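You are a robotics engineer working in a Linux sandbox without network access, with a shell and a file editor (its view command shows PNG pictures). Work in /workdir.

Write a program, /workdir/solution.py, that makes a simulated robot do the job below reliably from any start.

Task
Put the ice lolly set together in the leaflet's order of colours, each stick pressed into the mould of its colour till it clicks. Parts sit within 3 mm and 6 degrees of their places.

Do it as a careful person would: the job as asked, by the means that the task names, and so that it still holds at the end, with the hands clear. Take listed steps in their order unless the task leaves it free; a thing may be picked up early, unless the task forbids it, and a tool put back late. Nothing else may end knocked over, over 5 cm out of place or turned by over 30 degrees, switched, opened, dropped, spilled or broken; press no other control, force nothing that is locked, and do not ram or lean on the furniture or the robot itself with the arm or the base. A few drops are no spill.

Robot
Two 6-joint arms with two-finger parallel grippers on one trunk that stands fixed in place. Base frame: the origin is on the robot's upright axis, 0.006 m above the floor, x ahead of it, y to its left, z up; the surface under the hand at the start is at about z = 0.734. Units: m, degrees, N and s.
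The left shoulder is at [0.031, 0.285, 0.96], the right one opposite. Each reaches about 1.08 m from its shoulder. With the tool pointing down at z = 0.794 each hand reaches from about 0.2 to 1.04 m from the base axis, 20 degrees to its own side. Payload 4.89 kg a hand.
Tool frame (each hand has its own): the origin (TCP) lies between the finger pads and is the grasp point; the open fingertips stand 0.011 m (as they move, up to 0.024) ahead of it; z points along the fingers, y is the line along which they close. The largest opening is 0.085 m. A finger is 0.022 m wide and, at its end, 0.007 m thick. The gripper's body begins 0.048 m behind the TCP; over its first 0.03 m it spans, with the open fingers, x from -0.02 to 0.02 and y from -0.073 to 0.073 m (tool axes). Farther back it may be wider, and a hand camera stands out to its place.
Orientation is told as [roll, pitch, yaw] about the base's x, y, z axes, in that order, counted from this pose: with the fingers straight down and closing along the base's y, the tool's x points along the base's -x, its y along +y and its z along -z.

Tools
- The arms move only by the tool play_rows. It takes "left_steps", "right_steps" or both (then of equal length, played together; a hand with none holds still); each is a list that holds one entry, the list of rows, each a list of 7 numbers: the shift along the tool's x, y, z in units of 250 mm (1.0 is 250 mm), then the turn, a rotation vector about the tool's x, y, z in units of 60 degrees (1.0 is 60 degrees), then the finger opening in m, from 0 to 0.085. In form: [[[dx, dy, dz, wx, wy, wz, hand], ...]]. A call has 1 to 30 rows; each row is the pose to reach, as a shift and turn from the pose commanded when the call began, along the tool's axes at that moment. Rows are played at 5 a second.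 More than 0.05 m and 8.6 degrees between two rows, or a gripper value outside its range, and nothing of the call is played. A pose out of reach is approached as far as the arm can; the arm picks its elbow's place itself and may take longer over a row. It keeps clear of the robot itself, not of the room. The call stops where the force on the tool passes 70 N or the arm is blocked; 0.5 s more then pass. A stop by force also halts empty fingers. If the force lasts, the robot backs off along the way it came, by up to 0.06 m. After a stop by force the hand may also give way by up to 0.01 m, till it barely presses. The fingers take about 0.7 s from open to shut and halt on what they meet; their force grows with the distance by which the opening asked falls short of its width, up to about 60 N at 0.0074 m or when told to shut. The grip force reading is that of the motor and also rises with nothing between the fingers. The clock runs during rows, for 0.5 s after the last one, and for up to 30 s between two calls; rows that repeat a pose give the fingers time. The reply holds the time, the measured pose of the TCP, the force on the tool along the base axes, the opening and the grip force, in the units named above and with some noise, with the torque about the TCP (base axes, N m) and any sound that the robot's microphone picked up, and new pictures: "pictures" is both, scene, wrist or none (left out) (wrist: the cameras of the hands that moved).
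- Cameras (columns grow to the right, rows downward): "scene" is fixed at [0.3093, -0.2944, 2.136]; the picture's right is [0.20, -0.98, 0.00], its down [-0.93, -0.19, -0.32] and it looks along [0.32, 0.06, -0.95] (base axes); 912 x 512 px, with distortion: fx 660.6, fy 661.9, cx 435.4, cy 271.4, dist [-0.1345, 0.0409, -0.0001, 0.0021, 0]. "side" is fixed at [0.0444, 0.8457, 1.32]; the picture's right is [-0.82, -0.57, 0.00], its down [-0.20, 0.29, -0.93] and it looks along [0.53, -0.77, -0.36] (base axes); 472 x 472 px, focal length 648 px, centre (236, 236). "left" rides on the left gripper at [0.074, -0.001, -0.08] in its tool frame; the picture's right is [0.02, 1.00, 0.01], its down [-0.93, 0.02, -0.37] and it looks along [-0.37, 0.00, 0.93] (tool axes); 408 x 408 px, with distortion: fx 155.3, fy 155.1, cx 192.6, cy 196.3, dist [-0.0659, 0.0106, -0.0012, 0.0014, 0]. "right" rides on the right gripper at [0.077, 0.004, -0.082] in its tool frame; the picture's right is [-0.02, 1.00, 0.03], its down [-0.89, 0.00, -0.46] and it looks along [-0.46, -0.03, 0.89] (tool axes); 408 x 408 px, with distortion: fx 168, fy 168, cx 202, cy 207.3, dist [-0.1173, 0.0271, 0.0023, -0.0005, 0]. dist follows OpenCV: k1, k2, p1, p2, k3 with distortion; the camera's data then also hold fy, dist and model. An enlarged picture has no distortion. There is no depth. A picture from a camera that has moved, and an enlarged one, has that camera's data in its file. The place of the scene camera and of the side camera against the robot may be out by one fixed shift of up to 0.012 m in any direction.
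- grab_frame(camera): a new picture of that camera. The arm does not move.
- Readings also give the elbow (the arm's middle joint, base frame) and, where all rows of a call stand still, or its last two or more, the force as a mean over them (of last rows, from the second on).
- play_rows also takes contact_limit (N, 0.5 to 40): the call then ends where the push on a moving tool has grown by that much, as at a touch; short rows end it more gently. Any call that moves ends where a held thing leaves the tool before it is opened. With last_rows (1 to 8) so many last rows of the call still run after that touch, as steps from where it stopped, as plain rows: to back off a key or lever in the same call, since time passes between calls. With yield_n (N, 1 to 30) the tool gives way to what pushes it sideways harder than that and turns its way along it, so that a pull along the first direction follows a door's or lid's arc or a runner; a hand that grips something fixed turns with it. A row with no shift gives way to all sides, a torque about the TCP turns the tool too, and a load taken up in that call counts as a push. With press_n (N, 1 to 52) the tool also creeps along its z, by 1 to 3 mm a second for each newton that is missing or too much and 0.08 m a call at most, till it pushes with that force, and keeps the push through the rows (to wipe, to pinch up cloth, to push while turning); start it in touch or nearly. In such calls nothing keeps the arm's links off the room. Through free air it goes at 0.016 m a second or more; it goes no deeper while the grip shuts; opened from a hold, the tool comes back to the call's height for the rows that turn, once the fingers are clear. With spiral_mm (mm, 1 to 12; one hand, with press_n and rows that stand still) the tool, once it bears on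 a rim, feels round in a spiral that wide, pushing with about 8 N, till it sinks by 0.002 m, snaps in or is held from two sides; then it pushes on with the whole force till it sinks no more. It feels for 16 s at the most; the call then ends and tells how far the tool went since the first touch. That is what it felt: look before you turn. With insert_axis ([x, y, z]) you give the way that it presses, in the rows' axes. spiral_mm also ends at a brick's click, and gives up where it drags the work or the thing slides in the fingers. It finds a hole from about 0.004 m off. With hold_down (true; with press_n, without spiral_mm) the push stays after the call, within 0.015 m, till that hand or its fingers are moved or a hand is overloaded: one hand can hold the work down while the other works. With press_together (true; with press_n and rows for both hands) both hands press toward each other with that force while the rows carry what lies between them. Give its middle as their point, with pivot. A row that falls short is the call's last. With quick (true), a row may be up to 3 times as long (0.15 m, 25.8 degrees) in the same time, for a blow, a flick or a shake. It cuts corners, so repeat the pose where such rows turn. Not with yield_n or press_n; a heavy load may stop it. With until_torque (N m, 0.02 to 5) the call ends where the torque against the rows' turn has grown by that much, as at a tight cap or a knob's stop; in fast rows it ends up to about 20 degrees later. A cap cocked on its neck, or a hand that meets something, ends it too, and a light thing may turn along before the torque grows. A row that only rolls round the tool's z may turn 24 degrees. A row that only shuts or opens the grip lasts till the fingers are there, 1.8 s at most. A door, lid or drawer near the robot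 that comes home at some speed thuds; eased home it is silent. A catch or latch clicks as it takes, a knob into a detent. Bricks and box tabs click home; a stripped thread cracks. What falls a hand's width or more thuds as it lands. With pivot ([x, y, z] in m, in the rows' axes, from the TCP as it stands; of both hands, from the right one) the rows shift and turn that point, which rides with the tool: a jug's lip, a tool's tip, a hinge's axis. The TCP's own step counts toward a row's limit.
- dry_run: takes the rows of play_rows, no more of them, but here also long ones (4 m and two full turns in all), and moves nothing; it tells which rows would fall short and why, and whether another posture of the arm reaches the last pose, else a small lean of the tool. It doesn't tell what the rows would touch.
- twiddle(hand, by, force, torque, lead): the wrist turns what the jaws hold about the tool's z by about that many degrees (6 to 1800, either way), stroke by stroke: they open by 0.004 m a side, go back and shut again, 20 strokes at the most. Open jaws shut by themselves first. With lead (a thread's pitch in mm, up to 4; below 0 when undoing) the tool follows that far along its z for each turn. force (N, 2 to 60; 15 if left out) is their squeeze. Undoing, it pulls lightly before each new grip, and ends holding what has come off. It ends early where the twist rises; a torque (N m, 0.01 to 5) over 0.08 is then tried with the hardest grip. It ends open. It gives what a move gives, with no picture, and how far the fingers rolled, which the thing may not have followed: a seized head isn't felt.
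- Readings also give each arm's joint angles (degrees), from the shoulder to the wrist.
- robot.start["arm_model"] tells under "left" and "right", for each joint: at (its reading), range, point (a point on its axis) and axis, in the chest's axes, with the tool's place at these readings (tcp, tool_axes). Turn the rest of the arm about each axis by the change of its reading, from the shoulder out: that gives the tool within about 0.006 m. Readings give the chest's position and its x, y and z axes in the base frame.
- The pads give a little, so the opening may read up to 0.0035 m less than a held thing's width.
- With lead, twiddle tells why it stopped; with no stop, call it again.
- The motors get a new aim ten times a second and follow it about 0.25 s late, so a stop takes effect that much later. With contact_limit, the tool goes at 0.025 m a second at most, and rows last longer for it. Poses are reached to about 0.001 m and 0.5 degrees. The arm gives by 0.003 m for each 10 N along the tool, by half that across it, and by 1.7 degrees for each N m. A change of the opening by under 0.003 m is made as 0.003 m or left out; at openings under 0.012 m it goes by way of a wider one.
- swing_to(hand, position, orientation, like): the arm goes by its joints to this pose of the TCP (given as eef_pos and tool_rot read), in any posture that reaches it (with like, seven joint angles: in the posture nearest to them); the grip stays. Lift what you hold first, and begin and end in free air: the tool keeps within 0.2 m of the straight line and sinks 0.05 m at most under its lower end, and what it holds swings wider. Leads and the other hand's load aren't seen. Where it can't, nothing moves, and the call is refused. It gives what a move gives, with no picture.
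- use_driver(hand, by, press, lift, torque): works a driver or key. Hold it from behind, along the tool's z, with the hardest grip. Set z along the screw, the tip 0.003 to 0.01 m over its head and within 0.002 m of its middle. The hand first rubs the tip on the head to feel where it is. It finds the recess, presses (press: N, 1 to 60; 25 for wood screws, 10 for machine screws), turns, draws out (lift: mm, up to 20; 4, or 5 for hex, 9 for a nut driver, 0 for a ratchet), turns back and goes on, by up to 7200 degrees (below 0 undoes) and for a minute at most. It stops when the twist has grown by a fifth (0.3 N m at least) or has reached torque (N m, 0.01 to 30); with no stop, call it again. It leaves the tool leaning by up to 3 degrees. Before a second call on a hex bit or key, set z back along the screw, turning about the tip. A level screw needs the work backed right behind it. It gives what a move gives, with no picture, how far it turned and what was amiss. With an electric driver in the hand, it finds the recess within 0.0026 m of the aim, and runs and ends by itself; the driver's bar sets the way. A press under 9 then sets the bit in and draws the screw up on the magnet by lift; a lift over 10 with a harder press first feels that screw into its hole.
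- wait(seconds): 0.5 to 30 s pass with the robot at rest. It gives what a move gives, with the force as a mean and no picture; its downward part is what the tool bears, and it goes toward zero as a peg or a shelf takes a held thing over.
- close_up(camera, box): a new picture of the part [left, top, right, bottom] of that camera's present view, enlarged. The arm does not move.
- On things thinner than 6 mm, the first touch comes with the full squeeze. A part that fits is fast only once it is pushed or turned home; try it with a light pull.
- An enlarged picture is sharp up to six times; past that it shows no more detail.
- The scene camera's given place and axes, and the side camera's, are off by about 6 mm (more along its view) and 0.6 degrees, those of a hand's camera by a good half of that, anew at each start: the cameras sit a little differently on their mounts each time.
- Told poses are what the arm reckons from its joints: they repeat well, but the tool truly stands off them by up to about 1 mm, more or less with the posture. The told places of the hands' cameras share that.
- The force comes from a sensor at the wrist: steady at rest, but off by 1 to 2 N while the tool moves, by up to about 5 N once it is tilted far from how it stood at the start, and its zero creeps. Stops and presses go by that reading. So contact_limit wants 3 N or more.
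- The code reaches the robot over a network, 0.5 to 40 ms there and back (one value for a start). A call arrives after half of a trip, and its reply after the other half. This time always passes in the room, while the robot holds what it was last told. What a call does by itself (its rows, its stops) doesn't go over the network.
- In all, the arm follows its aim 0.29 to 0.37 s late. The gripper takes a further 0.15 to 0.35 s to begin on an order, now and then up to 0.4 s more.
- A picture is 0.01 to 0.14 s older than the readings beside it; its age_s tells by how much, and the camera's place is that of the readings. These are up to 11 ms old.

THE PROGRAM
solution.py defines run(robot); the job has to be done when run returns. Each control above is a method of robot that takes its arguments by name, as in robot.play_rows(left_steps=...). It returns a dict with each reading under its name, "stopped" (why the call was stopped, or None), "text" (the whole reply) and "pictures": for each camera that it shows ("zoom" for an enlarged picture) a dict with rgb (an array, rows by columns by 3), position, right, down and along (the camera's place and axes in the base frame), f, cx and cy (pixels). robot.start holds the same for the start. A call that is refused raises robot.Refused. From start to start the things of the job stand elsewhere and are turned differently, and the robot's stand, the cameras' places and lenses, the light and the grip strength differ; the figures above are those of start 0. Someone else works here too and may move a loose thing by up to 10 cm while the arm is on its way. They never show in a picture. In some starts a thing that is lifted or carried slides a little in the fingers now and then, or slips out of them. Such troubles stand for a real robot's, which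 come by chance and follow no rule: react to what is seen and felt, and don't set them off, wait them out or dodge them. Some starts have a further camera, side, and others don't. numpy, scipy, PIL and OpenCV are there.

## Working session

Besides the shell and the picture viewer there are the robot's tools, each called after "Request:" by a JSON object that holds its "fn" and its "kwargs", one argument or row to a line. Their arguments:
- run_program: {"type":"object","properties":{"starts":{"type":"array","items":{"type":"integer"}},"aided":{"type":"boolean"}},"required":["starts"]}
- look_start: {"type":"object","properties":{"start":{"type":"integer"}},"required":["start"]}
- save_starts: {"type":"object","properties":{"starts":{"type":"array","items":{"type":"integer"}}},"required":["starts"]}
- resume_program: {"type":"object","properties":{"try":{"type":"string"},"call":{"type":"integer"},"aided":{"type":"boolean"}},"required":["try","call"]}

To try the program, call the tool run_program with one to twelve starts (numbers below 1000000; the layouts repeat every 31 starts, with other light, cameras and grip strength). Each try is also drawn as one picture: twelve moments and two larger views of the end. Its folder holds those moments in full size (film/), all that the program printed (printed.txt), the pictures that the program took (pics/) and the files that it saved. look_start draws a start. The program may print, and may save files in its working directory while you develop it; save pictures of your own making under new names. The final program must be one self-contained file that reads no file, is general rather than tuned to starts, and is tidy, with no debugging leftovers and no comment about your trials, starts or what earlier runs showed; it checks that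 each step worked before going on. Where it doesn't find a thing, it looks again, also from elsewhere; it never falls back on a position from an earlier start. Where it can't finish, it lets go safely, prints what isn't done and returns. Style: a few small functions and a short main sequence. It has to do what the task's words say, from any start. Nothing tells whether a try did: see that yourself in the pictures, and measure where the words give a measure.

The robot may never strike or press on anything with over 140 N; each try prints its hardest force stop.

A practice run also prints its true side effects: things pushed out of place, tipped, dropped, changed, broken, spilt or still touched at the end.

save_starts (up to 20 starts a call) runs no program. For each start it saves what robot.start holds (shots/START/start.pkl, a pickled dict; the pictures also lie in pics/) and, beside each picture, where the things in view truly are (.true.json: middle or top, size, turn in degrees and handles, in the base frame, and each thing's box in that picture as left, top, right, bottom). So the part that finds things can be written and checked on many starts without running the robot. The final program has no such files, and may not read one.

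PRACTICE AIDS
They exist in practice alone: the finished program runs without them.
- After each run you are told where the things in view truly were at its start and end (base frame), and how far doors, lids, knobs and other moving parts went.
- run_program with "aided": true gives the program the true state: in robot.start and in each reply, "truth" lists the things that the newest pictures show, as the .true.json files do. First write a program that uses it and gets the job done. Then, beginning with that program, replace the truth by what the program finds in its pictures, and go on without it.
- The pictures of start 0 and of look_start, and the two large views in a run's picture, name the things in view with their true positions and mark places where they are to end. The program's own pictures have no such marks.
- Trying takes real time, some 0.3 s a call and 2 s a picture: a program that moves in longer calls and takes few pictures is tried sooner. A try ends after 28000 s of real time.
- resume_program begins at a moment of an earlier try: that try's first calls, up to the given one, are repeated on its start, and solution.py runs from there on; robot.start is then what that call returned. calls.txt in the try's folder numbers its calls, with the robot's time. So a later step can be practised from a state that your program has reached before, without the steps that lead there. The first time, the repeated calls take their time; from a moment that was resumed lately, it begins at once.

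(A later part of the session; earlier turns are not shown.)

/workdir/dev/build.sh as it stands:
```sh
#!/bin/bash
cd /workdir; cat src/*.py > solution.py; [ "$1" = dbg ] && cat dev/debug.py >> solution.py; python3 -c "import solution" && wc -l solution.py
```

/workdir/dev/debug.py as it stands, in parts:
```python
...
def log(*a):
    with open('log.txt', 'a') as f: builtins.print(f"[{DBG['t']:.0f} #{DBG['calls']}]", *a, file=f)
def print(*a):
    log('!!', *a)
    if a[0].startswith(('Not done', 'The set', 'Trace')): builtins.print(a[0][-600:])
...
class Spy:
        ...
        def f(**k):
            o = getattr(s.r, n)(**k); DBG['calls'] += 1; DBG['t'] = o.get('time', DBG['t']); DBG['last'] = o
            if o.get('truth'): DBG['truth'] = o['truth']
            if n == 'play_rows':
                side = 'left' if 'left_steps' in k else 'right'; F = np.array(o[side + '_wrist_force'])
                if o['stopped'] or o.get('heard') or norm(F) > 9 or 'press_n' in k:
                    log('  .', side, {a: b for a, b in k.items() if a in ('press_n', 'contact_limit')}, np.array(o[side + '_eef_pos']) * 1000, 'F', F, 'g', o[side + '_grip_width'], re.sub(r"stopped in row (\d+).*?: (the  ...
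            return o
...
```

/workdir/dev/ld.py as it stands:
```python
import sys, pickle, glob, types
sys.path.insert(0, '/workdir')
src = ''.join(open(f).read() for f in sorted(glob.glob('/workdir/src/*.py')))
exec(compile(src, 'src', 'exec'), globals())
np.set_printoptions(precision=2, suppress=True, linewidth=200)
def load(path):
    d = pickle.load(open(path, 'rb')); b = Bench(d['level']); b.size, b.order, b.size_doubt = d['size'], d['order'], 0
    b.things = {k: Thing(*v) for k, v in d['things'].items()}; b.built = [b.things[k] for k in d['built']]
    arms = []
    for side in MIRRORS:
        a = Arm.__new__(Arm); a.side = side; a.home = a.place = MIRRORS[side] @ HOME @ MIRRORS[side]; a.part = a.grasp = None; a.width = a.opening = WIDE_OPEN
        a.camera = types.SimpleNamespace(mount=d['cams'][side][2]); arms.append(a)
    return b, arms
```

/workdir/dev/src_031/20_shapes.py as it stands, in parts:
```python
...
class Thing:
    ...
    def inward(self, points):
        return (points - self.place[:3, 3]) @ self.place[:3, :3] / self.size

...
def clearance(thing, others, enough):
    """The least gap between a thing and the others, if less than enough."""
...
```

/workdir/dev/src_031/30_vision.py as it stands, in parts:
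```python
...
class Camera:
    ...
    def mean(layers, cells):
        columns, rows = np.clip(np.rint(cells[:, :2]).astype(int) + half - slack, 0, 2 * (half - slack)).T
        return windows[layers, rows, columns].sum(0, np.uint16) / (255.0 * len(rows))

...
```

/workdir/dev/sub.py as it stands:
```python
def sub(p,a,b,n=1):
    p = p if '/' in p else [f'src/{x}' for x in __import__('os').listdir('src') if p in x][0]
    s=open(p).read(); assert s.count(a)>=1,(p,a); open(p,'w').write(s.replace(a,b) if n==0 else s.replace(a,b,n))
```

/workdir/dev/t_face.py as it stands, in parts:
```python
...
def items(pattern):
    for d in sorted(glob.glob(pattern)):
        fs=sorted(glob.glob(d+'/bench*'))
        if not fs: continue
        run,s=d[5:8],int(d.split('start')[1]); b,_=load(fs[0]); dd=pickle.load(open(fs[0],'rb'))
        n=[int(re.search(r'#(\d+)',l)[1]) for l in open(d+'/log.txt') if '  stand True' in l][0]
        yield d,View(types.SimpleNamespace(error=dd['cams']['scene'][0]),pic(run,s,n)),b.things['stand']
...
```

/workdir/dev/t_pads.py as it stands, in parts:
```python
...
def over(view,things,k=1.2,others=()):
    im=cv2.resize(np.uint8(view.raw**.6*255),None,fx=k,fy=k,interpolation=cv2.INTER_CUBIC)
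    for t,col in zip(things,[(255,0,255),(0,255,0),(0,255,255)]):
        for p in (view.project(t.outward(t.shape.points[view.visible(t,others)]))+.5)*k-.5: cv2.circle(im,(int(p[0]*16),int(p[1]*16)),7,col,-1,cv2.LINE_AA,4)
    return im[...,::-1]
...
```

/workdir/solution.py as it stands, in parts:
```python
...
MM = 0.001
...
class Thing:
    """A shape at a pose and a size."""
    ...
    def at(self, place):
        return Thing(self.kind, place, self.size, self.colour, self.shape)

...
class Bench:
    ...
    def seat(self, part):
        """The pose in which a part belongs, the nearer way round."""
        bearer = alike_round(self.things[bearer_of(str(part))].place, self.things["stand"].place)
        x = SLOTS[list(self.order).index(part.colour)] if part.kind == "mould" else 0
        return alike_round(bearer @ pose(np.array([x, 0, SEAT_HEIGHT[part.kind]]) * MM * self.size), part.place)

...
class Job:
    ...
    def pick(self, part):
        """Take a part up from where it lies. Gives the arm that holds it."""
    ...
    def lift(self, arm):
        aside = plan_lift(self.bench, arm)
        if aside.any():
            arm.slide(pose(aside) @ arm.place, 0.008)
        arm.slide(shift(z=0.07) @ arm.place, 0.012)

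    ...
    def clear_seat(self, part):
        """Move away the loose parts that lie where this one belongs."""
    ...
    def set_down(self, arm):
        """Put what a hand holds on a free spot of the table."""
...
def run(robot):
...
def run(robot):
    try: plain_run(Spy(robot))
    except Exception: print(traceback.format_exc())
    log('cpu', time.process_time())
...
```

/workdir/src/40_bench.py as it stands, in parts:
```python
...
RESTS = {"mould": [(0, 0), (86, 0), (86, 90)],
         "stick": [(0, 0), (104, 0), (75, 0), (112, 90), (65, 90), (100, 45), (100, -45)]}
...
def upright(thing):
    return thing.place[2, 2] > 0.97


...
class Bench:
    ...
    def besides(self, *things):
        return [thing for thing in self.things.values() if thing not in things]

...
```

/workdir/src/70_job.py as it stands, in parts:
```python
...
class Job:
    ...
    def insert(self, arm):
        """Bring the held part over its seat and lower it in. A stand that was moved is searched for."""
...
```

Request:
{"fn": "run_program", "kwargs": {
  "starts": [81,86,98,100,101,102,103,104,105,106,107,108],
  "aided": true
}}

```text
start 81: the program ran to its end; ended at 863 s after 449 calls; force stops 0; side effects: none; picture: runs/031_start81/film.png
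truly, at the start (base frame, m): lolly stand middle [0.79, 0.162, 0.789], turned -84.0 degrees; lolly rack middle [0.828, 0.541, 0.768], turned -174.0 degrees; lolly mould middle [0.61, 0.48, 0.756], turned -23.0 degrees; lolly mould middle [0.945, 0.254, 0.787], turned 161.0 degrees; lolly mould middle [0.708, 0.337, 0.793], turned -18.0 degrees; lolly mould middle [0.76, 0.436, 0.793], turned 97.0 degrees; lolly mould middle [0.982, 0.469, 0.793], turned 12.0 degrees; lolly mould middle [0.844, 0.445, 0.793], turned 96.0 degrees; lolly stick middle [0.817, -0.199, 0.763], turned -48.0 degrees; lolly stick middle [0.837, 0.046, 0.784], turned -8.0 degrees; lolly stick middle [0.914, -0.193, 0.763], turned -36.0 degrees; lolly stick middle [0.747, -0.123, 0.766], turned -140.0 degrees; lolly stick middle [0.903, -0.137, 0.797], turned -84.0 degrees; lolly stick middle [0.895, -0.062, 0.797], turned -84.0 degrees; mould board middle [0.838, 0.45, 0.767], turned -84.0 degrees; stick board middle [0.894, -0.1, 0.767], turned -84.0 degrees
truly, at the end (base frame, m): lolly stand middle [0.79, 0.162, 0.789], turned -84.0 degrees; lolly rack middle [0.789, 0.163, 0.823], turned -84.0 degrees; lolly mould middle [0.779, 0.262, 0.806], turned 97.0 degrees; lolly mould middle [0.782, 0.222, 0.806], turned 96.0 degrees; lolly mould middle [0.787, 0.183, 0.806], turned -84.0 degrees; lolly mould middle [0.791, 0.143, 0.806], turned 96.0 degrees; lolly mould middle [0.796, 0.103, 0.806], turned -84.0 degrees; lolly mould middle [0.8, 0.064, 0.806], turned 96.0 degrees; lolly stick middle [0.779, 0.262, 0.843], turned -84.0 degrees; lolly stick middle [0.783, 0.222, 0.843], turned -84.0 degrees; lolly stick middle [0.787, 0.183, 0.843], turned -84.0 degrees; lolly stick middle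 [0.792, 0.143, 0.843], turned -84.0 degrees; lolly stick middle [0.797, 0.103, 0.843], turned -84.0 degrees; lolly stick middle [0.8, 0.064, 0.843], turned -84.0 degrees
The set is put together.

start 86: the program ran to its end; ended at 642 s after 341 calls; force stops 0; side effects: none; picture: runs/031_start86/film.png
truly, at the start (base frame, m): lolly stand middle [0.78, -0.055, 0.787], turned 38.0 degrees; lolly rack middle [0.826, 0.324, 0.766], turned -178.0 degrees; lolly mould middle [0.919, 0.231, 0.791], turned 92.0 degrees; lolly mould middle [0.695, 0.214, 0.791], turned -168.0 degrees; lolly mould middle [0.754, 0.148, 0.791], turned -86.0 degrees; lolly mould middle [1.057, 0.219, 0.785], turned 139.0 degrees; lolly mould middle [0.838, 0.152, 0.791], turned 92.0 degrees; lolly mould middle [0.835, 0.228, 0.791], turned -88.0 degrees; lolly stick middle [0.726, -0.259, 0.763], turned 95.0 degrees; lolly stick middle [0.854, -0.359, 0.795], turned -102.0 degrees; lolly stick middle [0.714, -0.376, 0.763], turned 76.0 degrees; lolly stick middle [0.873, -0.123, 0.757], turned 103.0 degrees; lolly stick middle [0.868, -0.284, 0.795], turned -101.0 degrees; lolly stick middle [0.922, -0.206, 0.757], turned 175.0 degrees; mould board middle [0.83, 0.233, 0.765], turned -88.0 degrees; stick board middle [0.856, -0.32, 0.765], turned -101.0 degrees
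truly, at the end (base frame, m): lolly stand middle [0.78, -0.055, 0.787], turned 38.0 degrees; lolly rack middle [0.78, -0.054, 0.82], turned -142.0 degrees; lolly mould middle [0.701, -0.115, 0.804], turned 38.0 degrees; lolly mould middle [0.733, -0.091, 0.804], turned -142.0 degrees; lolly mould middle [0.764, -0.066, 0.804], turned -142.0 degrees; lolly mould middle [0.796, -0.041, 0.804], turned -142.0 degrees; lolly mould middle [0.827, -0.017, 0.804], turned 38.0 degrees; lolly mould middle [0.859, 0.008, 0.804], turned 38.0 degrees; lolly stick middle [0.701, -0.115, 0.841], turned 38.0 degrees; lolly stick middle [0.733, -0.091, 0.842], turned -142.0 degrees; lolly stick middle [0.764, -0.066, 0.841], turned -142.0 degrees; lolly stick middle [0.796, -0.042, 0.841], turned -142.0 degrees; lolly stick middle [0.828, -0.017, 0.841], turned -142.0 degrees; lolly stick middle [0.859, 0.008, 0.841], turned -142.0 degrees
The set is put together.

start 98: the program ran to its end; ended at 710 s after 369 calls; force stops 0; side effects: none; picture: runs/031_start98/film.png
truly, at the start (base frame, m): lolly stand middle [0.784, -0.013, 0.795], turned -84.0 degrees; lolly rack middle [0.861, 0.367, 0.774], turned -9.0 degrees; lolly mould middle [0.852, 0.271, 0.799], turned -100.0 degrees; lolly mould middle [0.962, 0.305, 0.799], turned 97.0 degrees; lolly mould middle [0.769, 0.284, 0.799], turned 79.0 degrees; lolly mould middle [0.979, -0.076, 0.793], turned -88.0 degrees; lolly mould middle [0.903, 0.071, 0.793], turned 75.0 degrees; lolly mould middle [0.697, 0.235, 0.799], turned 139.0 degrees; lolly stick middle [1.004, -0.126, 0.765], turned -41.0 degrees; lolly stick middle [0.719, -0.263, 0.771], turned 66.0 degrees; lolly stick middle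 [0.734, -0.353, 0.768], turned -96.0 degrees; lolly stick middle [0.697, -0.199, 0.768], turned -115.0 degrees; lolly stick middle [0.865, -0.316, 0.803], turned -92.0 degrees; lolly stick middle [0.869, -0.24, 0.803], turned -93.0 degrees; mould board middle [0.847, 0.277, 0.773], turned -99.0 degrees; red flannel middle [0.813, 0.517, 0.764], its own corners [[0.808, 0.516, 0.752], [0.903, 0.607, 0.753], [0.92, 0.428, 0.751], [0.67, 0.454, 0.751]], 50% lying open
truly, at the end (base frame, m): lolly stand middle [0.784, -0.014, 0.795], turned -84.0 degrees; lolly rack middle [0.784, -0.014, 0.828], turned 96.0 degrees; lolly mould middle [0.774, 0.085, 0.811], turned -84.0 degrees; lolly mould middle [0.778, 0.045, 0.811], turned 96.0 degrees; lolly mould middle [0.781, 0.005, 0.811], turned 96.0 degrees; lolly mould middle [0.786, -0.034, 0.811], turned -85.0 degrees; lolly mould middle [0.789, -0.074, 0.811], turned 96.0 degrees; lolly mould middle [0.794, -0.114, 0.811], turned 96.0 degrees; lolly stick middle [0.774, 0.085, 0.849], turned 96.0 degrees; lolly stick middle [0.778, 0.045, 0.849], turned -85.0 degrees; lolly stick middle [0.782, 0.005, 0.849], turned 96.0 degrees; lolly stick middle [0.786, -0.034, 0.849], turned 95.0 degrees; lolly stick middle [0.79, -0.074, 0.849], turned -84.0 degrees; lolly stick middle [0.795, -0.114, 0.849], turned -85.0 degrees
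The set is put together.

start 100: the program ran to its end; ended at 574 s after 311 calls; force stops 0; side effects: none; picture: runs/031_start100/film.png
truly, at the start (base frame, m): lolly stand middle [0.765, 0.006, 0.777], turned -97.0 degrees; lolly rack middle [0.872, 0.364, 0.756], turned 172.0 degrees; lolly mould middle [0.976, 0.064, 0.775], turned 146.0 degrees; lolly mould middle [0.732, 0.264, 0.782], turned -177.0 degrees; lolly mould middle [0.793, 0.281, 0.782], turned 84.0 degrees; lolly mould middle [1.037, 0.261, 0.775], turned -31.0 degrees; lolly mould middle [0.883, -0.092, 0.775], turned -121.0 degrees; lolly mould middle [0.877, 0.271, 0.782], turned -94.0 degrees; lolly stick middle [0.755, -0.171, 0.752], turned 133.0 degrees; lolly stick middle [0.821, -0.236, 0.785], turned 83.0 degrees; lolly stick middle [0.877, -0.377, 0.751], turned -142.0 degrees; lolly stick middle [0.812, -0.31, 0.785], turned -102.0 degrees; lolly stick middle [0.693, -0.252, 0.785], turned -68.0 degrees; lolly stick middle [0.968, -0.321, 0.751], turned -69.0 degrees; stick board middle [0.812, -0.272, 0.755], turned -97.0 degrees; yellow t-shirt middle [0.748, -0.505, 0.765], its own corners (two of the hem, then the upper outer ends) [[0.668, -0.503, 0.733], [0.742, -0.495, 0.733], [0.782, -0.61, 0.732], [0.701, -0.429, 0.732]], the middle of its top edge [0.837, -0.54, 0.733], 20% lying open
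truly, at the end (base frame, m): lolly stand middle [0.765, 0.006, 0.777], turned -97.0 degrees; lolly rack middle [0.765, 0.006, 0.811], turned -97.0 degrees; lolly mould middle [0.777, 0.105, 0.794], turned -97.0 degrees; lolly mould middle [0.772, 0.066, 0.794], turned -97.0 degrees; lolly mould middle [0.767, 0.026, 0.794], turned 83.0 degrees; lolly mould middle [0.763, -0.013, 0.794], turned 83.0 degrees; lolly mould middle [0.758, -0.053, 0.794], turned -97.0 degrees; lolly mould middle [0.753, -0.092, 0.794], turned -97.0 degrees; lolly stick middle [0.777, 0.105, 0.831], turned -97.0 degrees; lolly stick middle [0.773, 0.066, 0.831], turned 83.0 degrees; lolly stick middle [0.768, 0.026, 0.831], turned -97.0 degrees; lolly stick middle [0.763, -0.013, 0.831], turned -97.0 degrees; lolly stick middle [0.759, -0.053, 0.832], turned -97.0 degrees; lolly stick middle [0.754, -0.092, 0.831], turned -97.0 degrees
The set is put together.

start 101: the program ran to its end; ended at 615 s after 317 calls; force stops 0; side effects: none; picture: runs/031_start101/film.png
truly, at the start (base frame, m): lolly stand middle [0.754, -0.045, 0.781], turned -142.0 degrees; lolly rack middle [0.862, 0.299, 0.761], turned 178.0 degrees; lolly mould middle [1.093, 0.25, 0.779], turned 61.0 degrees; lolly mould middle [0.799, 0.141, 0.785], turned 94.0 degrees; lolly mould middle [0.873, 0.217, 0.785], turned 94.0 degrees; lolly mould middle [0.961, -0.115, 0.779], turned 7.0 degrees; lolly mould middle [0.692, 0.151, 0.779], turned 100.0 degrees; lolly mould middle [0.795, 0.212, 0.785], turned 94.0 degrees; lolly stick middle [0.724, -0.345, 0.752], turned 59.0 degrees; lolly stick middle [0.884, -0.295, 0.788], turned 98.0 degrees; lolly stick middle [0.975, -0.418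, 0.753], turned -150.0 degrees; lolly stick middle [0.898, -0.364, 0.788], turned 102.0 degrees; lolly stick middle [0.729, -0.235, 0.753], turned -145.0 degrees; lolly stick middle [0.72, -0.425, 0.753], turned -108.0 degrees; stick board middle [0.886, -0.331, 0.76], turned -78.0 degrees; mould board middle [0.868, 0.221, 0.76], turned -86.0 degrees
truly, at the end (base frame, m): lolly stand middle [0.754, -0.045, 0.781], turned -142.0 degrees; lolly rack middle [0.755, -0.045, 0.812], turned 38.0 degrees; lolly mould middle [0.829, 0.013, 0.797], turned 38.0 degrees; lolly mould middle [0.799, -0.01, 0.797], turned 38.0 degrees; lolly mould middle [0.77, -0.033, 0.797], turned 38.0 degrees; lolly mould middle [0.74, -0.056, 0.797], turned 38.0 degrees; lolly mould middle [0.711, -0.079, 0.797], turned 38.0 degrees; lolly mould middle [0.681, -0.102, 0.797], turned 38.0 degrees; lolly stick middle [0.829, 0.013, 0.832], turned -143.0 degrees; lolly stick middle [0.799, -0.01, 0.831], turned 37.0 degrees; lolly stick middle [0.77, -0.033, 0.832], turned -142.0 degrees; lolly stick middle [0.74, -0.056, 0.831], turned 37.0 degrees; lolly stick middle [0.711, -0.08, 0.831], turned -142.0 degrees; lolly stick middle [0.681, -0.102, 0.832], turned -143.0 degrees
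The set is put together.

start 102: the program ran to its end; ended at 611 s after 331 calls; force stops 0; side effects: none; picture: runs/031_start102/film.png
truly, at the start (base frame, m): lolly stand middle [0.752, 0.061, 0.773], turned -78.0 degrees; lolly rack middle [0.852, 0.427, 0.753], turned 2.0 degrees; lolly mould middle [0.87, 0.108, 0.771], turned -96.0 degrees; lolly mould middle [0.909, 0.038, 0.771], turned 134.0 degrees; lolly mould middle [0.709, 0.308, 0.771], turned 8.0 degrees; lolly mould middle [0.672, 0.36, 0.751], turned 94.0 degrees; lolly mould middle [0.861, 0.338, 0.777], turned -91.0 degrees; lolly mould middle [0.956, 0.142, 0.771], turned -3.0 degrees; lolly stick middle [0.858, -0.074, 0.741], turned 162.0 degrees; lolly stick middle [0.708, -0.132, 0.751], turned 60.0 degrees; lolly stick middle [0.927, -0.035, 0.745], turned 159.0 degrees; lolly stick middle [1.056, -0.188, 0.745], turned 22.0 degrees; lolly stick middle [0.85, -0.165, 0.78], turned 97.0 degrees; lolly stick middle [0.854, -0.234, 0.78], turned 90.0 degrees; mould board middle [0.856, 0.343, 0.752], turned -88.0 degrees
truly, at the end (base frame, m): lolly stand middle [0.752, 0.06, 0.773], turned -78.0 degrees; lolly rack middle [0.752, 0.06, 0.804], turned 102.0 degrees; lolly mould middle [0.732, 0.15, 0.788], turned -78.0 degrees; lolly mould middle [0.741, 0.114, 0.788], turned 102.0 degrees; lolly mould middle [0.748, 0.078, 0.788], turned -78.0 degrees; lolly mould middle [0.756, 0.041, 0.788], turned 102.0 degrees; lolly mould middle [0.765, 0.006, 0.788], turned -78.0 degrees; lolly mould middle [0.772, -0.031, 0.788], turned 102.0 degrees; lolly stick middle [0.733, 0.15, 0.823], turned 102.0 degrees; lolly stick middle [0.741, 0.114, 0.823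], turned 102.0 degrees; lolly stick middle [0.749, 0.078, 0.823], turned -78.0 degrees; lolly stick middle [0.756, 0.041, 0.823], turned 102.0 degrees; lolly stick middle [0.765, 0.006, 0.823], turned 102.0 degrees; lolly stick middle [0.772, -0.031, 0.823], turned 102.0 degrees
The set is put together.

start 103: the program ran to its end; ended at 592 s after 317 calls; force stops 0; side effects: none; picture: runs/031_start103/film.png
truly, at the start (base frame, m): lolly stand middle [0.744, -0.025, 0.793], turned -76.0 degrees; lolly rack middle [0.793, 0.369, 0.775], turned 6.0 degrees; lolly mould middle [0.833, 0.037, 0.791], turned -170.0 degrees; lolly mould middle [0.936, 0.104, 0.791], turned -145.0 degrees; lolly mould middle [0.725, 0.267, 0.799], turned 96.0 degrees; lolly mould middle [0.667, 0.204, 0.799], turned -81.0 degrees; lolly mould middle [0.808, 0.276, 0.799], turned 96.0 degrees; lolly mould middle [1.001, 0.314, 0.791], turned 42.0 degrees; lolly stick middle [0.703, -0.252, 0.768], turned -147.0 degrees; lolly stick middle [0.699, -0.334, 0.762], turned 25.0 degrees; lolly stick middle [0.95, -0.092, 0.763], turned 96.0 degrees; lolly stick middle [0.867, -0.061, 0.763], turned 135.0 degrees; lolly stick middle [0.864, -0.247, 0.801], turned -84.0 degrees; lolly stick middle [0.873, -0.322, 0.801], turned -84.0 degrees; mould board middle [0.802, 0.281, 0.773], turned -84.0 degrees; stick board middle [0.863, -0.286, 0.771], turned -84.0 degrees
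truly, at the end (base frame, m): lolly stand middle [0.744, -0.026, 0.793], turned -76.0 degrees; lolly rack middle [0.744, -0.026, 0.827], turned -76.0 degrees; lolly mould middle [0.721, 0.07, 0.81], turned 104.0 degrees; lolly mould middle [0.73, 0.032, 0.81], turned -76.0 degrees; lolly mould middle [0.74, -0.007, 0.81], turned 104.0 degrees; lolly mould middle [0.749, -0.046, 0.81], turned -76.0 degrees; lolly mould middle [0.759, -0.084, 0.81], turned 104.0 degrees; lolly mould middle [0.769, -0.122, 0.81], turned -76.0 degrees; lolly stick middle [0.721, 0.07, 0.848], turned 104.0 degrees; lolly stick middle [0.731, 0.032, 0.848], turned -76.0 degrees; lolly stick middle [0.74, -0.007, 0.848], turned -76.0 degrees; lolly stick middle [0.75, -0.046, 0.848], turned -76.0 degrees; lolly stick middle [0.759, -0.084, 0.849], turned -77.0 degrees; lolly stick middle [0.769, -0.122, 0.848], turned -76.0 degrees
The set is put together.

start 104: the program ran to its end; ended at 665 s after 360 calls; force stops 0; side effects: none; picture: runs/031_start104/film.png
truly, at the start (base frame, m): lolly stand middle [0.719, 0.024, 0.776], turned 56.0 degrees; lolly rack middle [0.847, 0.437, 0.758], turned 2.0 degrees; lolly mould middle [0.939, -0.023, 0.774], turned -180.0 degrees; lolly mould middle [0.854, 0.345, 0.782], turned 91.0 degrees; lolly mould middle [0.605, 0.293, 0.743], turned -159.0 degrees; lolly mould middle [0.978, 0.162, 0.774], turned 151.0 degrees; lolly mould middle [0.893, 0.132, 0.774], turned -169.0 degrees; lolly mould middle [0.772, 0.269, 0.781], turned 91.0 degrees; lolly stick middle [0.639, -0.178, 0.747], turned 55.0 degrees; lolly stick middle [0.861, -0.251, 0.784], turned -90.0 degrees; lolly stick middle [0.923, -0.365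, 0.747], turned -128.0 degrees; lolly stick middle [0.855, -0.177, 0.784], turned 91.0 degrees; lolly stick middle [0.7, -0.242, 0.751], turned -139.0 degrees; lolly stick middle [0.977, -0.119, 0.747], turned 107.0 degrees; mould board middle [0.848, 0.35, 0.756], turned -89.0 degrees; red flannel middle [0.833, 0.571, 0.746], its own corners [[0.827, 0.571, 0.734], [0.926, 0.658, 0.735], [0.931, 0.479, 0.743], [0.689, 0.512, 0.734]], 49% lying open
truly, at the end (base frame, m): lolly stand middle [0.719, 0.024, 0.776], turned 56.0 degrees; lolly rack middle [0.719, 0.024, 0.81], turned 56.0 degrees; lolly mould middle [0.664, -0.057, 0.793], turned 56.0 degrees; lolly mould middle [0.687, -0.025, 0.793], turned 56.0 degrees; lolly mould middle [0.709, 0.008, 0.793], turned -124.0 degrees; lolly mould middle [0.73, 0.04, 0.793], turned 56.0 degrees; lolly mould middle [0.752, 0.074, 0.793], turned -124.0 degrees; lolly mould middle [0.775, 0.106, 0.793], turned 56.0 degrees; lolly stick middle [0.665, -0.058, 0.83], turned 56.0 degrees; lolly stick middle [0.687, -0.025, 0.83], turned -124.0 degrees; lolly stick middle [0.709, 0.007, 0.83], turned -125.0 degrees; lolly stick middle [0.73, 0.04, 0.83], turned 56.0 degrees; lolly stick middle [0.752, 0.073, 0.83], turned -125.0 degrees; lolly stick middle [0.775, 0.106, 0.83], turned -124.0 degrees
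The set is put together.

start 105: the program ran to its end; ended at 719 s after 374 calls; force stops 0; side effects: none; picture: runs/031_start105/film.png
truly, at the start (base frame, m): lolly stand middle [0.726, -0.041, 0.777], turned 28.0 degrees; lolly rack middle [0.796, 0.37, 0.757], turned 11.0 degrees; lolly mould middle [0.819, 0.281, 0.781], turned -79.0 degrees; lolly mould middle [0.777, 0.101, 0.775], turned -88.0 degrees; lolly mould middle [0.688, 0.225, 0.781], turned 167.0 degrees; lolly mould middle [0.886, 0.068, 0.745], turned -99.0 degrees; lolly mould middle [1.09, 0.272, 0.775], turned 71.0 degrees; lolly mould middle [0.755, 0.194, 0.781], turned -79.0 degrees; lolly stick middle [0.913, -0.065, 0.748], turned 180.0 degrees; lolly stick middle [0.68, -0.314, 0.754], turned -101.0 degrees; lolly stick middle [0.918, -0.403, 0.748], turned -166.0 degrees; lolly stick middle [0.69, -0.177, 0.748], turned -15.0 degrees; lolly stick middle [0.806, -0.226, 0.784], turned -82.0 degrees; lolly stick middle [0.815, -0.298, 0.784], turned -82.0 degrees; mould board middle [0.814, 0.285, 0.756], turned -79.0 degrees; stick board middle [0.806, -0.263, 0.756], turned -82.0 degrees
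truly, at the end (base frame, m): lolly stand middle [0.726, -0.041, 0.777], turned 28.0 degrees; lolly rack middle [0.726, -0.04, 0.809], turned -152.0 degrees; lolly mould middle [0.643, -0.085, 0.793], turned -152.0 degrees; lolly mould middle [0.676, -0.066, 0.793], turned -152.0 degrees; lolly mould middle [0.71, -0.049, 0.793], turned -152.0 degrees; lolly mould middle [0.743, -0.03, 0.793], turned 28.0 degrees; lolly mould middle [0.777, -0.013, 0.793], turned -152.0 degrees; lolly mould middle [0.81, 0.005, 0.793], turned -152.0 degrees; lolly stick middle [0.644, -0.085, 0.829], turned -152.0 degrees; lolly stick middle [0.676, -0.066, 0.828], turned -152.0 degrees; lolly stick middle [0.71, -0.049, 0.828], turned -152.0 degrees; lolly stick middle [0.744, -0.031, 0.828], turned 28.0 degrees; lolly stick middle [0.777, -0.014, 0.828], turned -152.0 degrees; lolly stick middle [0.811, 0.005, 0.828], turned -152.0 degrees
The set is put together.

start 106: the program ran to its end; ended at 626 s after 335 calls; force stops 0; side effects: none; picture: runs/031_start106/film.png
truly, at the start (base frame, m): lolly stand middle [0.742, -0.039, 0.783], turned -77.0 degrees; lolly rack middle [0.81, 0.336, 0.762], turned -171.0 degrees; lolly mould middle [0.929, 0.099, 0.781], turned -171.0 degrees; lolly mould middle [0.816, 0.254, 0.787], turned 94.0 degrees; lolly mould middle [0.603, 0.187, 0.749], turned 175.0 degrees; lolly mould middle [0.822, 0.179, 0.787], turned 94.0 degrees; lolly mould middle [0.844, 0.057, 0.781], turned -20.0 degrees; lolly mould middle [0.739, 0.172, 0.787], turned 94.0 degrees; lolly stick middle [0.694, -0.31, 0.751], turned 30.0 degrees; lolly stick middle [0.665, -0.212, 0.753], turned 126.0 degrees; lolly stick middle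 [0.872, -0.037, 0.753], turned -139.0 degrees; lolly stick middle [0.978, -0.117, 0.753], turned 152.0 degrees; lolly stick middle [0.869, -0.334, 0.791], turned -87.0 degrees; lolly stick middle [0.869, -0.258, 0.791], turned -90.0 degrees; mould board middle [0.811, 0.259, 0.761], turned -86.0 degrees; stick board middle [0.864, -0.296, 0.761], turned -90.0 degrees
truly, at the end (base frame, m): lolly stand middle [0.742, -0.039, 0.783], turned -77.0 degrees; lolly rack middle [0.742, -0.039, 0.816], turned 103.0 degrees; lolly mould middle [0.72, 0.058, 0.8], turned 103.0 degrees; lolly mould middle [0.729, 0.019, 0.8], turned 103.0 degrees; lolly mould middle [0.738, -0.019, 0.8], turned 103.0 degrees; lolly mould middle [0.747, -0.058, 0.8], turned 103.0 degrees; lolly mould middle [0.756, -0.098, 0.8], turned -77.0 degrees; lolly mould middle [0.765, -0.136, 0.8], turned -77.0 degrees; lolly stick middle [0.72, 0.058, 0.837], turned -77.0 degrees; lolly stick middle [0.73, 0.019, 0.837], turned 103.0 degrees; lolly stick middle [0.738, -0.019, 0.837], turned -77.0 degrees; lolly stick middle [0.747, -0.058, 0.837], turned -77.0 degrees; lolly stick middle [0.757, -0.097, 0.837], turned -77.0 degrees; lolly stick middle [0.766, -0.136, 0.837], turned -77.0 degrees
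truly, parts that move: brown carton right bottom flap turns from 90 (shut) to 0 (open) degrees: -0 at the start, -0 to -0 on the way, -0 at the end
The set is put together.

start 107: the program ran to its end; ended at 636 s after 351 calls; force stops 0; side effects: none; picture: runs/031_start107/film.png
truly, at the start (base frame, m): lolly stand middle [0.779, -0.032, 0.782], turned -91.0 degrees; lolly rack middle [0.882, 0.331, 0.761], turned -178.0 degrees; lolly mould middle [0.922, -0.023, 0.78], turned -178.0 degrees; lolly mould middle [0.885, -0.11, 0.78], turned -67.0 degrees; lolly mould middle [0.531, 0.245, 0.749], turned 147.0 degrees; lolly mould middle [0.791, 0.182, 0.787], turned -94.0 degrees; lolly mould middle [0.88, 0.251, 0.787], turned -94.0 degrees; lolly mould middle [0.69, 0.051, 0.78], turned -9.0 degrees; lolly stick middle [0.704, -0.2, 0.756], turned -159.0 degrees; lolly stick middle [0.843, -0.198, 0.753], turned 5.0 degrees; lolly stick middle [0.71, -0.377, 0.757], turned 169.0 degrees; lolly stick middle [0.815, -0.401, 0.751], turned 29.0 degrees; lolly stick middle [0.866, -0.259, 0.79], turned -94.0 degrees; lolly stick middle [0.861, -0.335, 0.79], turned -94.0 degrees; stick board middle [0.858, -0.297, 0.76], turned -94.0 degrees; mould board middle [0.875, 0.257, 0.76], turned -94.0 degrees
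truly, at the end (base frame, m): lolly stand middle [0.779, -0.032, 0.782], turned -91.0 degrees; lolly rack middle [0.779, -0.033, 0.816], turned 89.0 degrees; lolly mould middle [0.78, 0.067, 0.799], turned -91.0 degrees; lolly mould middle [0.78, 0.027, 0.799], turned -91.0 degrees; lolly mould middle [0.779, -0.013, 0.799], turned 89.0 degrees; lolly mould middle [0.778, -0.053, 0.799], turned -91.0 degrees; lolly mould middle [0.778, -0.093, 0.799], turned -91.0 degrees; lolly mould middle [0.778, -0.133, 0.799], turned -91.0 degrees; lolly stick middle [0.781, 0.067, 0.837], turned 89.0 degrees; lolly stick middle [0.78, 0.027, 0.837], turned -91.0 degrees; lolly stick middle [0.78, -0.013, 0.837], turned 89.0 degrees; lolly stick middle [0.779, -0.053, 0.837], turned -91.0 degrees; lolly stick middle [0.778, -0.093, 0.837], turned -91.0 degrees; lolly stick middle [0.779, -0.133, 0.837], turned -91.0 degrees
The set is put together.

start 108: the program ran to its end; ended at 719 s after 358 calls; force stops 0; side effects: none; picture: runs/031_start108/film.png
truly, at the start (base frame, m): lolly stand middle [0.734, -0.034, 0.777], turned -7.0 degrees; lolly rack middle [0.847, 0.315, 0.757], turned 180.0 degrees; lolly mould middle [0.776, 0.082, 0.775], turned -60.0 degrees; lolly mould middle [0.951, -0.003, 0.775], turned -172.0 degrees; lolly mould middle [0.858, 0.222, 0.78], turned -94.0 degrees; lolly mould middle [0.696, 0.222, 0.775], turned -131.0 degrees; lolly mould middle [0.782, 0.227, 0.78], turned -94.0 degrees; lolly mould middle [1.047, 0.216, 0.775], turned 61.0 degrees; lolly stick middle [0.821, -0.205, 0.749], turned 1.0 degrees; lolly stick middle [0.689, -0.334, 0.755], turned 73.0 degrees; lolly stick middle [0.999,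 -0.406, 0.749], turned 105.0 degrees; lolly stick middle [0.913, -0.207, 0.749], turned -51.0 degrees; lolly stick middle [0.827, -0.309, 0.784], turned 92.0 degrees; lolly stick middle [0.83, -0.378, 0.784], turned 92.0 degrees; stick board middle [0.824, -0.344, 0.757], turned -88.0 degrees; mould board middle [0.854, 0.227, 0.757], turned -94.0 degrees
truly, at the end (base frame, m): lolly stand middle [0.733, -0.034, 0.777], turned -7.0 degrees; lolly rack middle [0.734, -0.034, 0.807], turned 173.0 degrees; lolly mould middle [0.644, -0.023, 0.792], turned -7.0 degrees; lolly mould middle [0.68, -0.027, 0.792], turned 173.0 degrees; lolly mould middle [0.716, -0.032, 0.792], turned -7.0 degrees; lolly mould middle [0.752, -0.036, 0.792], turned 173.0 degrees; lolly mould middle [0.788, -0.041, 0.792], turned 173.0 degrees; lolly mould middle [0.824, -0.045, 0.792], turned -7.0 degrees; lolly stick middle [0.644, -0.023, 0.826], turned 173.0 degrees; lolly stick middle [0.68, -0.027, 0.826], turned -8.0 degrees; lolly stick middle [0.716, -0.032, 0.826], turned -6.0 degrees; lolly stick middle [0.752, -0.036, 0.826], turned 173.0 degrees; lolly stick middle [0.788, -0.041, 0.826], turned 173.0 degrees; lolly stick middle [0.824, -0.044, 0.826], turned 172.0 degrees
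The set is put together.
```

```bash
cd /workdir; rm -rf dev/src_031 && cp -r src dev/src_031; dev/rep 031 | cut -c1-170 | grep -v -E "^== 031_start[0-9]+$^" | head -50; grep -n -E "yellow stick|!!|DRAG" runs/031_start81/log.txt | cut -c1-170 | sed -n 2,30p
```

```text
== 031_start100
== 031_start101
== 031_start102
== 031_start103
== 031_start104
  Trouble: the rack slipped out of the fingers. #61
== 031_start105
== 031_start106
== 031_start107
== 031_start108
== 031_start81
  Trouble: no hand can grip the yellow stick where it lies. #207
  Trouble: the yellow stick is not where it was. #264
== 031_start86
== 031_start98
align 72 [0.01 0.19 0.7 ] [0.57 0.57 0.77] [1.  1.  1.  1.  1.1 1.1 1.3 1.5] [1.1 1.2 1.3 1.3 1.6]
031_start101 f-0 | f1 | f1 | f-3 4:-8* | f22 25:1* | f1
031_start103 f22 25:-1* | f24 25:2 25:0* | f6 4:-0* | f8 4:3 25:1* | f25 25:2* | f24 25:1*
031_start107 f32 25:19 25:5 25:-6* | f33 25:16 25:1* | f33 25:19 25:6 25:-1* | f32 25:12 25:-0* | f32 25:18 25:5 25:-1* | f11 4:8 25:0*
031_start81 f25 25:6 25:1* | f30 25:6 25:-1* | f25 25:7 25:1* | f32 25:10 25:0* | f5 4:4 25:-0* | f24 25:5 25:-0*
110:[363 #204] plan yellow stick right low w4 skew 0 lean 150 cost 0.6 slant 38 room [0.3 3. ] 0.4s
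111:[373 #207] follow right yellow stick True 0.67 moved [-2.4  6.5 11.3] err [0.6 5.6 0.8] tilt 128/112 d49
112:[373 #207] !! Trouble: no hand can grip the yellow stick where it lies.
116:[390 #249] found [('yellow stick', 0.56, 0.1)]
118:[445 #252] follow left yellow stick False 0.44 moved [0. 0. 0.] err [-1.9 30.   1.1] tilt 74/112 d51
119:[445 #252] DRAG yellow stick left slant 10 [ 13.5 -25.7  18.7] [ 20.  -34.6   0. ]
123:[488 #259] follow left yellow stick False 0.52 moved [0. 0. 0.] err [ 3.1 20.4 11.1] tilt 74/54 d52
124:[488 #259] plan yellow stick right low w4 skew 0 lean 90 cost 0.2 slant 26 room [0. 6.] 0.1s
125:[510 #264] follow right yellow stick False 0.35 moved [0. 0. 0.] err [ 3.1 20.4 11.1] tilt 74/54 d53
126:[510 #264] !! Trouble: the yellow stick is not where it was.
130:[520 #306] found [('yellow stick', 0.7, 0.1)]
132:[570 #309] follow left yellow stick False 0.46 moved [0. 0. 0.] err [ 3.9 -3.5 -7.2] tilt 61/54 d55
133:[570 #309] plan yellow stick right low w4 skew 0 lean 70 cost 1.6 slant 9 room [0.1 6. ] 0.7s
134:[591 #314] follow right yellow stick True 0.78 moved [-3.3  3.8  6.5] err [ 0.6  0.3 -0.7] tilt 55/54 d56
135:[591 #314] plan yellow stick right low w4 skew 0 lean 70 cost 1.6 slant 15 room [0.7 6. ] 0.9s
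213:[862 #445] end yellow stick True 0.87 [-0.1 -0.  -0.1] gap 0.06 min 0.06
218:[862 #449] !! The set is put together.
```

```bash
cd /workdir && cat > /tmp/t.py <<'E'
import sys,time; sys.path.insert(0,'/workdir/dev')
from ld import *
seen=set(); n=0
for d in sorted(glob.glob('runs/0[23]*_start*'))[::-1]:
    s=d.split('start')[1]; f=sorted(glob.glob(d+'/bench*'))
    if s in seen or not f: continue
    seen.add(s); b,arms=load(f[0]); n+=1
    for p in b.besides():
        if p.kind in RESTS and (c:=clearance(p,[b.things['stand']],.02))<.008:
            loc=b.things['stand'].inward(p.points); under=((abs(loc[:,0])<.14)&(abs(loc[:,1])<.04)).mean()
            tr=[l.split('!!')[1].strip()[:50] for l in open(d+'/log.txt') if '!!' in l and str(p) in l]
            print(d[5:],p,'up' if upright(p) else 'lying',round(c*1000,1),'under %.2f'%under,tr[:2])
print(n)
E
OMP_NUM_THREADS=1 python /tmp/t.py
```

```text
031_start81 yellow stick lying -7.2 under 0.52 ['Trouble: no hand can grip the yellow stick where i', 'Trouble: the yellow stick is not where it was.']
031_start107 yellow stick lying 1.8 under 0.09 []
031_start105 green mould lying 6.1 under 0.00 []
031_start102 green stick lying 3.6 under 0.01 []
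031_start100 green stick lying 1.0 under 0.00 []
030_start94 yellow stick lying 7.9 under 0.04 []
030_start87 yellow stick lying 5.7 under 0.00 []
029_start82 blue stick lying 7.6 under 0.00 []
029_start82 yellow stick lying 1.4 under 0.00 []
029_start79 green stick lying 3.6 under 0.00 []
028_start76 yellow stick lying 2.3 under 0.10 []
028_start74 green mould lying 4.5 under 0.00 []
028_start71 green stick lying 4.7 under 0.00 ['Trouble: the green stick slipped out of the finger']
028_start69 green stick lying 0.2 under 0.00 []
027_start63 yellow stick lying 7.2 under 0.04 []
027_start48 green stick lying 6.6 under 0.00 []
026_start51 yellow stick lying 1.9 under 0.00 []
025_start40 green stick lying 3.5 under 0.00 []
025_start38 green stick lying 1.1 under 0.00 []
025_start32 green stick lying 6.6 under 0.09 []
023_start9 green stick lying 3.8 under 0.00 ['green stick: the green stick is not seen in the ot']
023_start45 yellow stick lying 0.7 under 0.10 []
023_start19 yellow stick lying -2.9 under 0.46 []
021_start25 yellow stick lying 6.0 under 0.00 []
021_start20 yellow stick lying 1.2 under 0.00 []
021_start17 green stick lying 3.4 under 0.00 []
92
```

```bash
cd /workdir && cat > /tmp/e.py <<'E'
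import sys; sys.path.insert(0,'dev')
from sub import sub
sub('70_', '''    def clear_seat(self, part):
        """Move away the loose parts that lie where this one belongs."""
        bench = self.bench
        for other in bench.besides(part, *bench.built):
            if other.kind in RESTS and clearance(part.at(bench.seat(part)), [other], MM) < 0:
                arm = self.pick(other)
                self.lift(arm)
                self.set_down(arm)
''', '''    def put_aside(self, part):
        arm = self.pick(part)
        self.lift(arm)
        self.set_down(arm)
''')
sub('70_', '''        self.clear_seat(part)
''', '''        for other in bench.in_the_way(part):
            self.put_aside(other)
''')
sub('40_', '''    def centre_of(self, view):
''', '''    def in_the_way(self, part):
        """The loose parts that lie where this one belongs, or that the rack would roof over."""
        seated = part.at(self.seat(part))
        roof = np.array([0.145, 0.045]) * (part.kind == "rack")
        return [other for other in self.besides(part, *self.built) if other.kind in RESTS
                and (clearance(seated, [other], MM) < 0 or (abs(seated.inward(other.middle)[:2]) < roof).all())]

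    def centre_of(self, view):
''')
E
python /tmp/e.py; cat > dev/resume.py <<'E'
# resume.py BENCH.pkl 'python statements using job' : builds a solution.py for resume_program
import sys,subprocess,base64
subprocess.run(['/workdir/dev/build.sh','dbg'])
open('/workdir/solution.py','a').write(f'''
def plain_run(robot):
    import base64
    d = pickle.loads(base64.b64decode({base64.b64encode(open(sys.argv[1],'rb').read())!r}))
    job = Job(robot); b = job.bench; b.level, b.size, b.order, b.size_doubt = d['level'], d['size'], d['order'], 0
    b.things = {{k: Thing(*v) for k, v in d['things'].items()}}; b.built = [b.things[k] for k in d['built']]
    for c in [job.scene] + [a.camera for a in job.arms]: c.error, c.gains, c.mount = d['cams'][c.name]; c.hues = b.order
    {sys.argv[2]}
''')
E
python dev/resume.py runs/030_start86/bench0135.pkl 'job.install("yellow mould")'
```

```text
1896 solution.py
```

Request:
{"fn": "resume_program", "kwargs": {
  "try": "030_start86",
  "call": 135,
  "aided": true
}}

```text
start 86: the program ran to its end; ended at 495 s after 186 calls; force stops 0; side effects: none; picture: runs/032_start86/film.png
truly, at the start (base frame, m): lolly stand middle [0.78, -0.055, 0.787], turned 38.0 degrees; lolly rack middle [0.826, 0.324, 0.766], turned -178.0 degrees; lolly mould middle [0.919, 0.231, 0.791], turned 92.0 degrees; lolly mould middle [0.695, 0.214, 0.791], turned -168.0 degrees; lolly mould middle [0.754, 0.148, 0.791], turned -86.0 degrees; lolly mould middle [1.057, 0.219, 0.785], turned 139.0 degrees; lolly mould middle [0.838, 0.152, 0.791], turned 92.0 degrees; lolly mould middle [0.835, 0.228, 0.791], turned -88.0 degrees; lolly stick middle [0.726, -0.259, 0.763], turned 95.0 degrees; lolly stick middle [0.854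, -0.359, 0.795], turned -102.0 degrees; lolly stick middle [0.714, -0.376, 0.763], turned 76.0 degrees; lolly stick middle [0.873, -0.123, 0.757], turned 103.0 degrees; lolly stick middle [0.868, -0.284, 0.795], turned -101.0 degrees; lolly stick middle [0.922, -0.206, 0.757], turned 175.0 degrees; mould board middle [0.83, 0.233, 0.765], turned -88.0 degrees; stick board middle [0.856, -0.32, 0.765], turned -101.0 degrees
truly, at the end (base frame, m): lolly stand middle [0.779, -0.054, 0.787], turned 38.0 degrees; lolly rack middle [0.78, -0.054, 0.82], turned -142.0 degrees; lolly mould middle [0.701, -0.115, 0.804], turned 38.0 degrees; lolly mould middle [0.733, -0.09, 0.804], turned -142.0 degrees; lolly mould middle [0.764, -0.066, 0.804], turned -142.0 degrees; lolly mould middle [0.796, -0.041, 0.804], turned 38.0 degrees; lolly mould middle [0.807, 0.148, 0.791], turned 95.0 degrees; lolly mould middle [0.8, 0.224, 0.791], turned -85.0 degrees; lolly stick middle [0.726, -0.259, 0.763], turned 95.0 degrees; lolly stick middle [0.854, -0.359, 0.795], turned -102.0 degrees; lolly stick middle [0.714, -0.376, 0.763], turned 76.0 degrees; lolly stick middle [0.873, -0.123, 0.757], turned 103.0 degrees; lolly stick middle [0.868, -0.284, 0.795], turned -101.0 degrees; lolly stick middle [0.922, -0.206, 0.757], turned 175.0 degrees; mould board middle [0.795, 0.229, 0.765], turned -85.0 degrees; stick board middle [0.856, -0.32, 0.765], turned -101.0 degrees
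```

```bash
cd /workdir && dev/build.sh dbg; d=$(ls -d runs/* | tail -1); echo $d; cut -c1-170 $d/log.txt | head -30
```

```text
1896 solution.py
runs/032_start86
[0 #3] !! Trouble: no hand can grip the yellow mould where it lies.
[0 #6]  stand True 0.69 moved [ 0. -0.  0.] d1
[0 #18] found [('yellow mould', 0.9, 0.2)]
[0 #18] surveyed, missing [] level 0.7404 size 1.0489
[196 #21] follow left yellow mould True 0.88 moved [ 0.5  0.2 -0.8] err [ 0.2  0.5 -0.3] tilt 86/86 d2
[196 #21] DRAG yellow mould left slant 40 [15.1 42.7  8.9] [-86.6  50.    0. ]
[209 #24]   . left {'contact_limit': 4} [1077.3  269.2  806.5] F [1.6 1.5 0.6] g 0.0 r8 force on the tool chang 
[211 #25]   . left {'press_n': 6} [1077.4  269.2  806.4] F [0.5 1.7 6.1] g 0.0  
[215 #26]   . left {'press_n': 6} [991.2 317.7 765.8] F [ 5.8 -0.5  5.7] g 0.0  
[223 #30] follow left yellow mould False 0.27 moved [0. 0. 0.] err [-100.4   61.5   -0.3] tilt 86/86 d3
[223 #30] plan yellow mould left low w21 skew 0 lean 110 cost 0.0 slant 24 room [0. 6.] 0.0s
[227 #32] follow left yellow mould False 0.19 moved [0. 0. 0.] err [-100.4   61.5   -0.3] tilt 86/86 d4
[227 #32] !! Trouble: the yellow mould is not where it was.
[236 #37]  stand True 0.69 moved [0. 0. 0.] d5
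[236 #49] found [('yellow mould', 0.9, 0.2)]
[236 #49] surveyed, missing [] level 0.7404 size 1.0489
[245 #52] follow left yellow mould True 0.88 moved [ 0.3  0.2 -0.1] err [-0.2 -0.   0.1] tilt 86/86 d6
[245 #52] DRAG yellow mould left slant 50 [17.5 41.9  6. ] [-100.    0.    0.]
[258 #55]   . left {'contact_limit': 4} [1084.6  262.4  804.5] F [2.2 1.9 1.3] g 0.0 r8 force on the tool chang 
[260 #56]   . left {'press_n': 6} [1084.4  262.3  804.3] F [1.7 1.7 5.3] g 0.0  
[264 #57]   . left {'press_n': 6} [986.3 263.3 774.5] F [7.6 2.7 5.1] g 0.0  
[272 #61] follow left yellow mould False 0.3 moved [0. 0. 0.] err [-99.2  -3.    0.1] tilt 86/86 d7
[272 #61] plan yellow mould left low w21 skew 0 lean 120 cost 0.0 slant 34 room [0. 6.] 0.1s
[279 #63] follow left yellow mould False 0.25 moved [0. 0. 0.] err [-99.2  -3.    0.1] tilt 86/86 d8
[279 #63] !! Trouble: the yellow mould is not where it was.
[288 #68]  stand True 0.7 moved [ 0. -0. -0.] d9
[288 #70] follow scene purple mould False 0.51 moved [0. 0. 0.] err [25.4  2.1  2.2] tilt 2/0 d10
[288 #71] follow scene red mould False 0.32 moved [0. 0. 0.] err [23.3  3.7  5.8] tilt 3/0 d11
[288 #82] found [('purple mould', 0.83, 0.1), ('red mould', 0.82, 0.3), ('yellow mould', 0.89, 0.2)]
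[288 #82] surveyed, missing [] level 0.7404 size 1.0489
```

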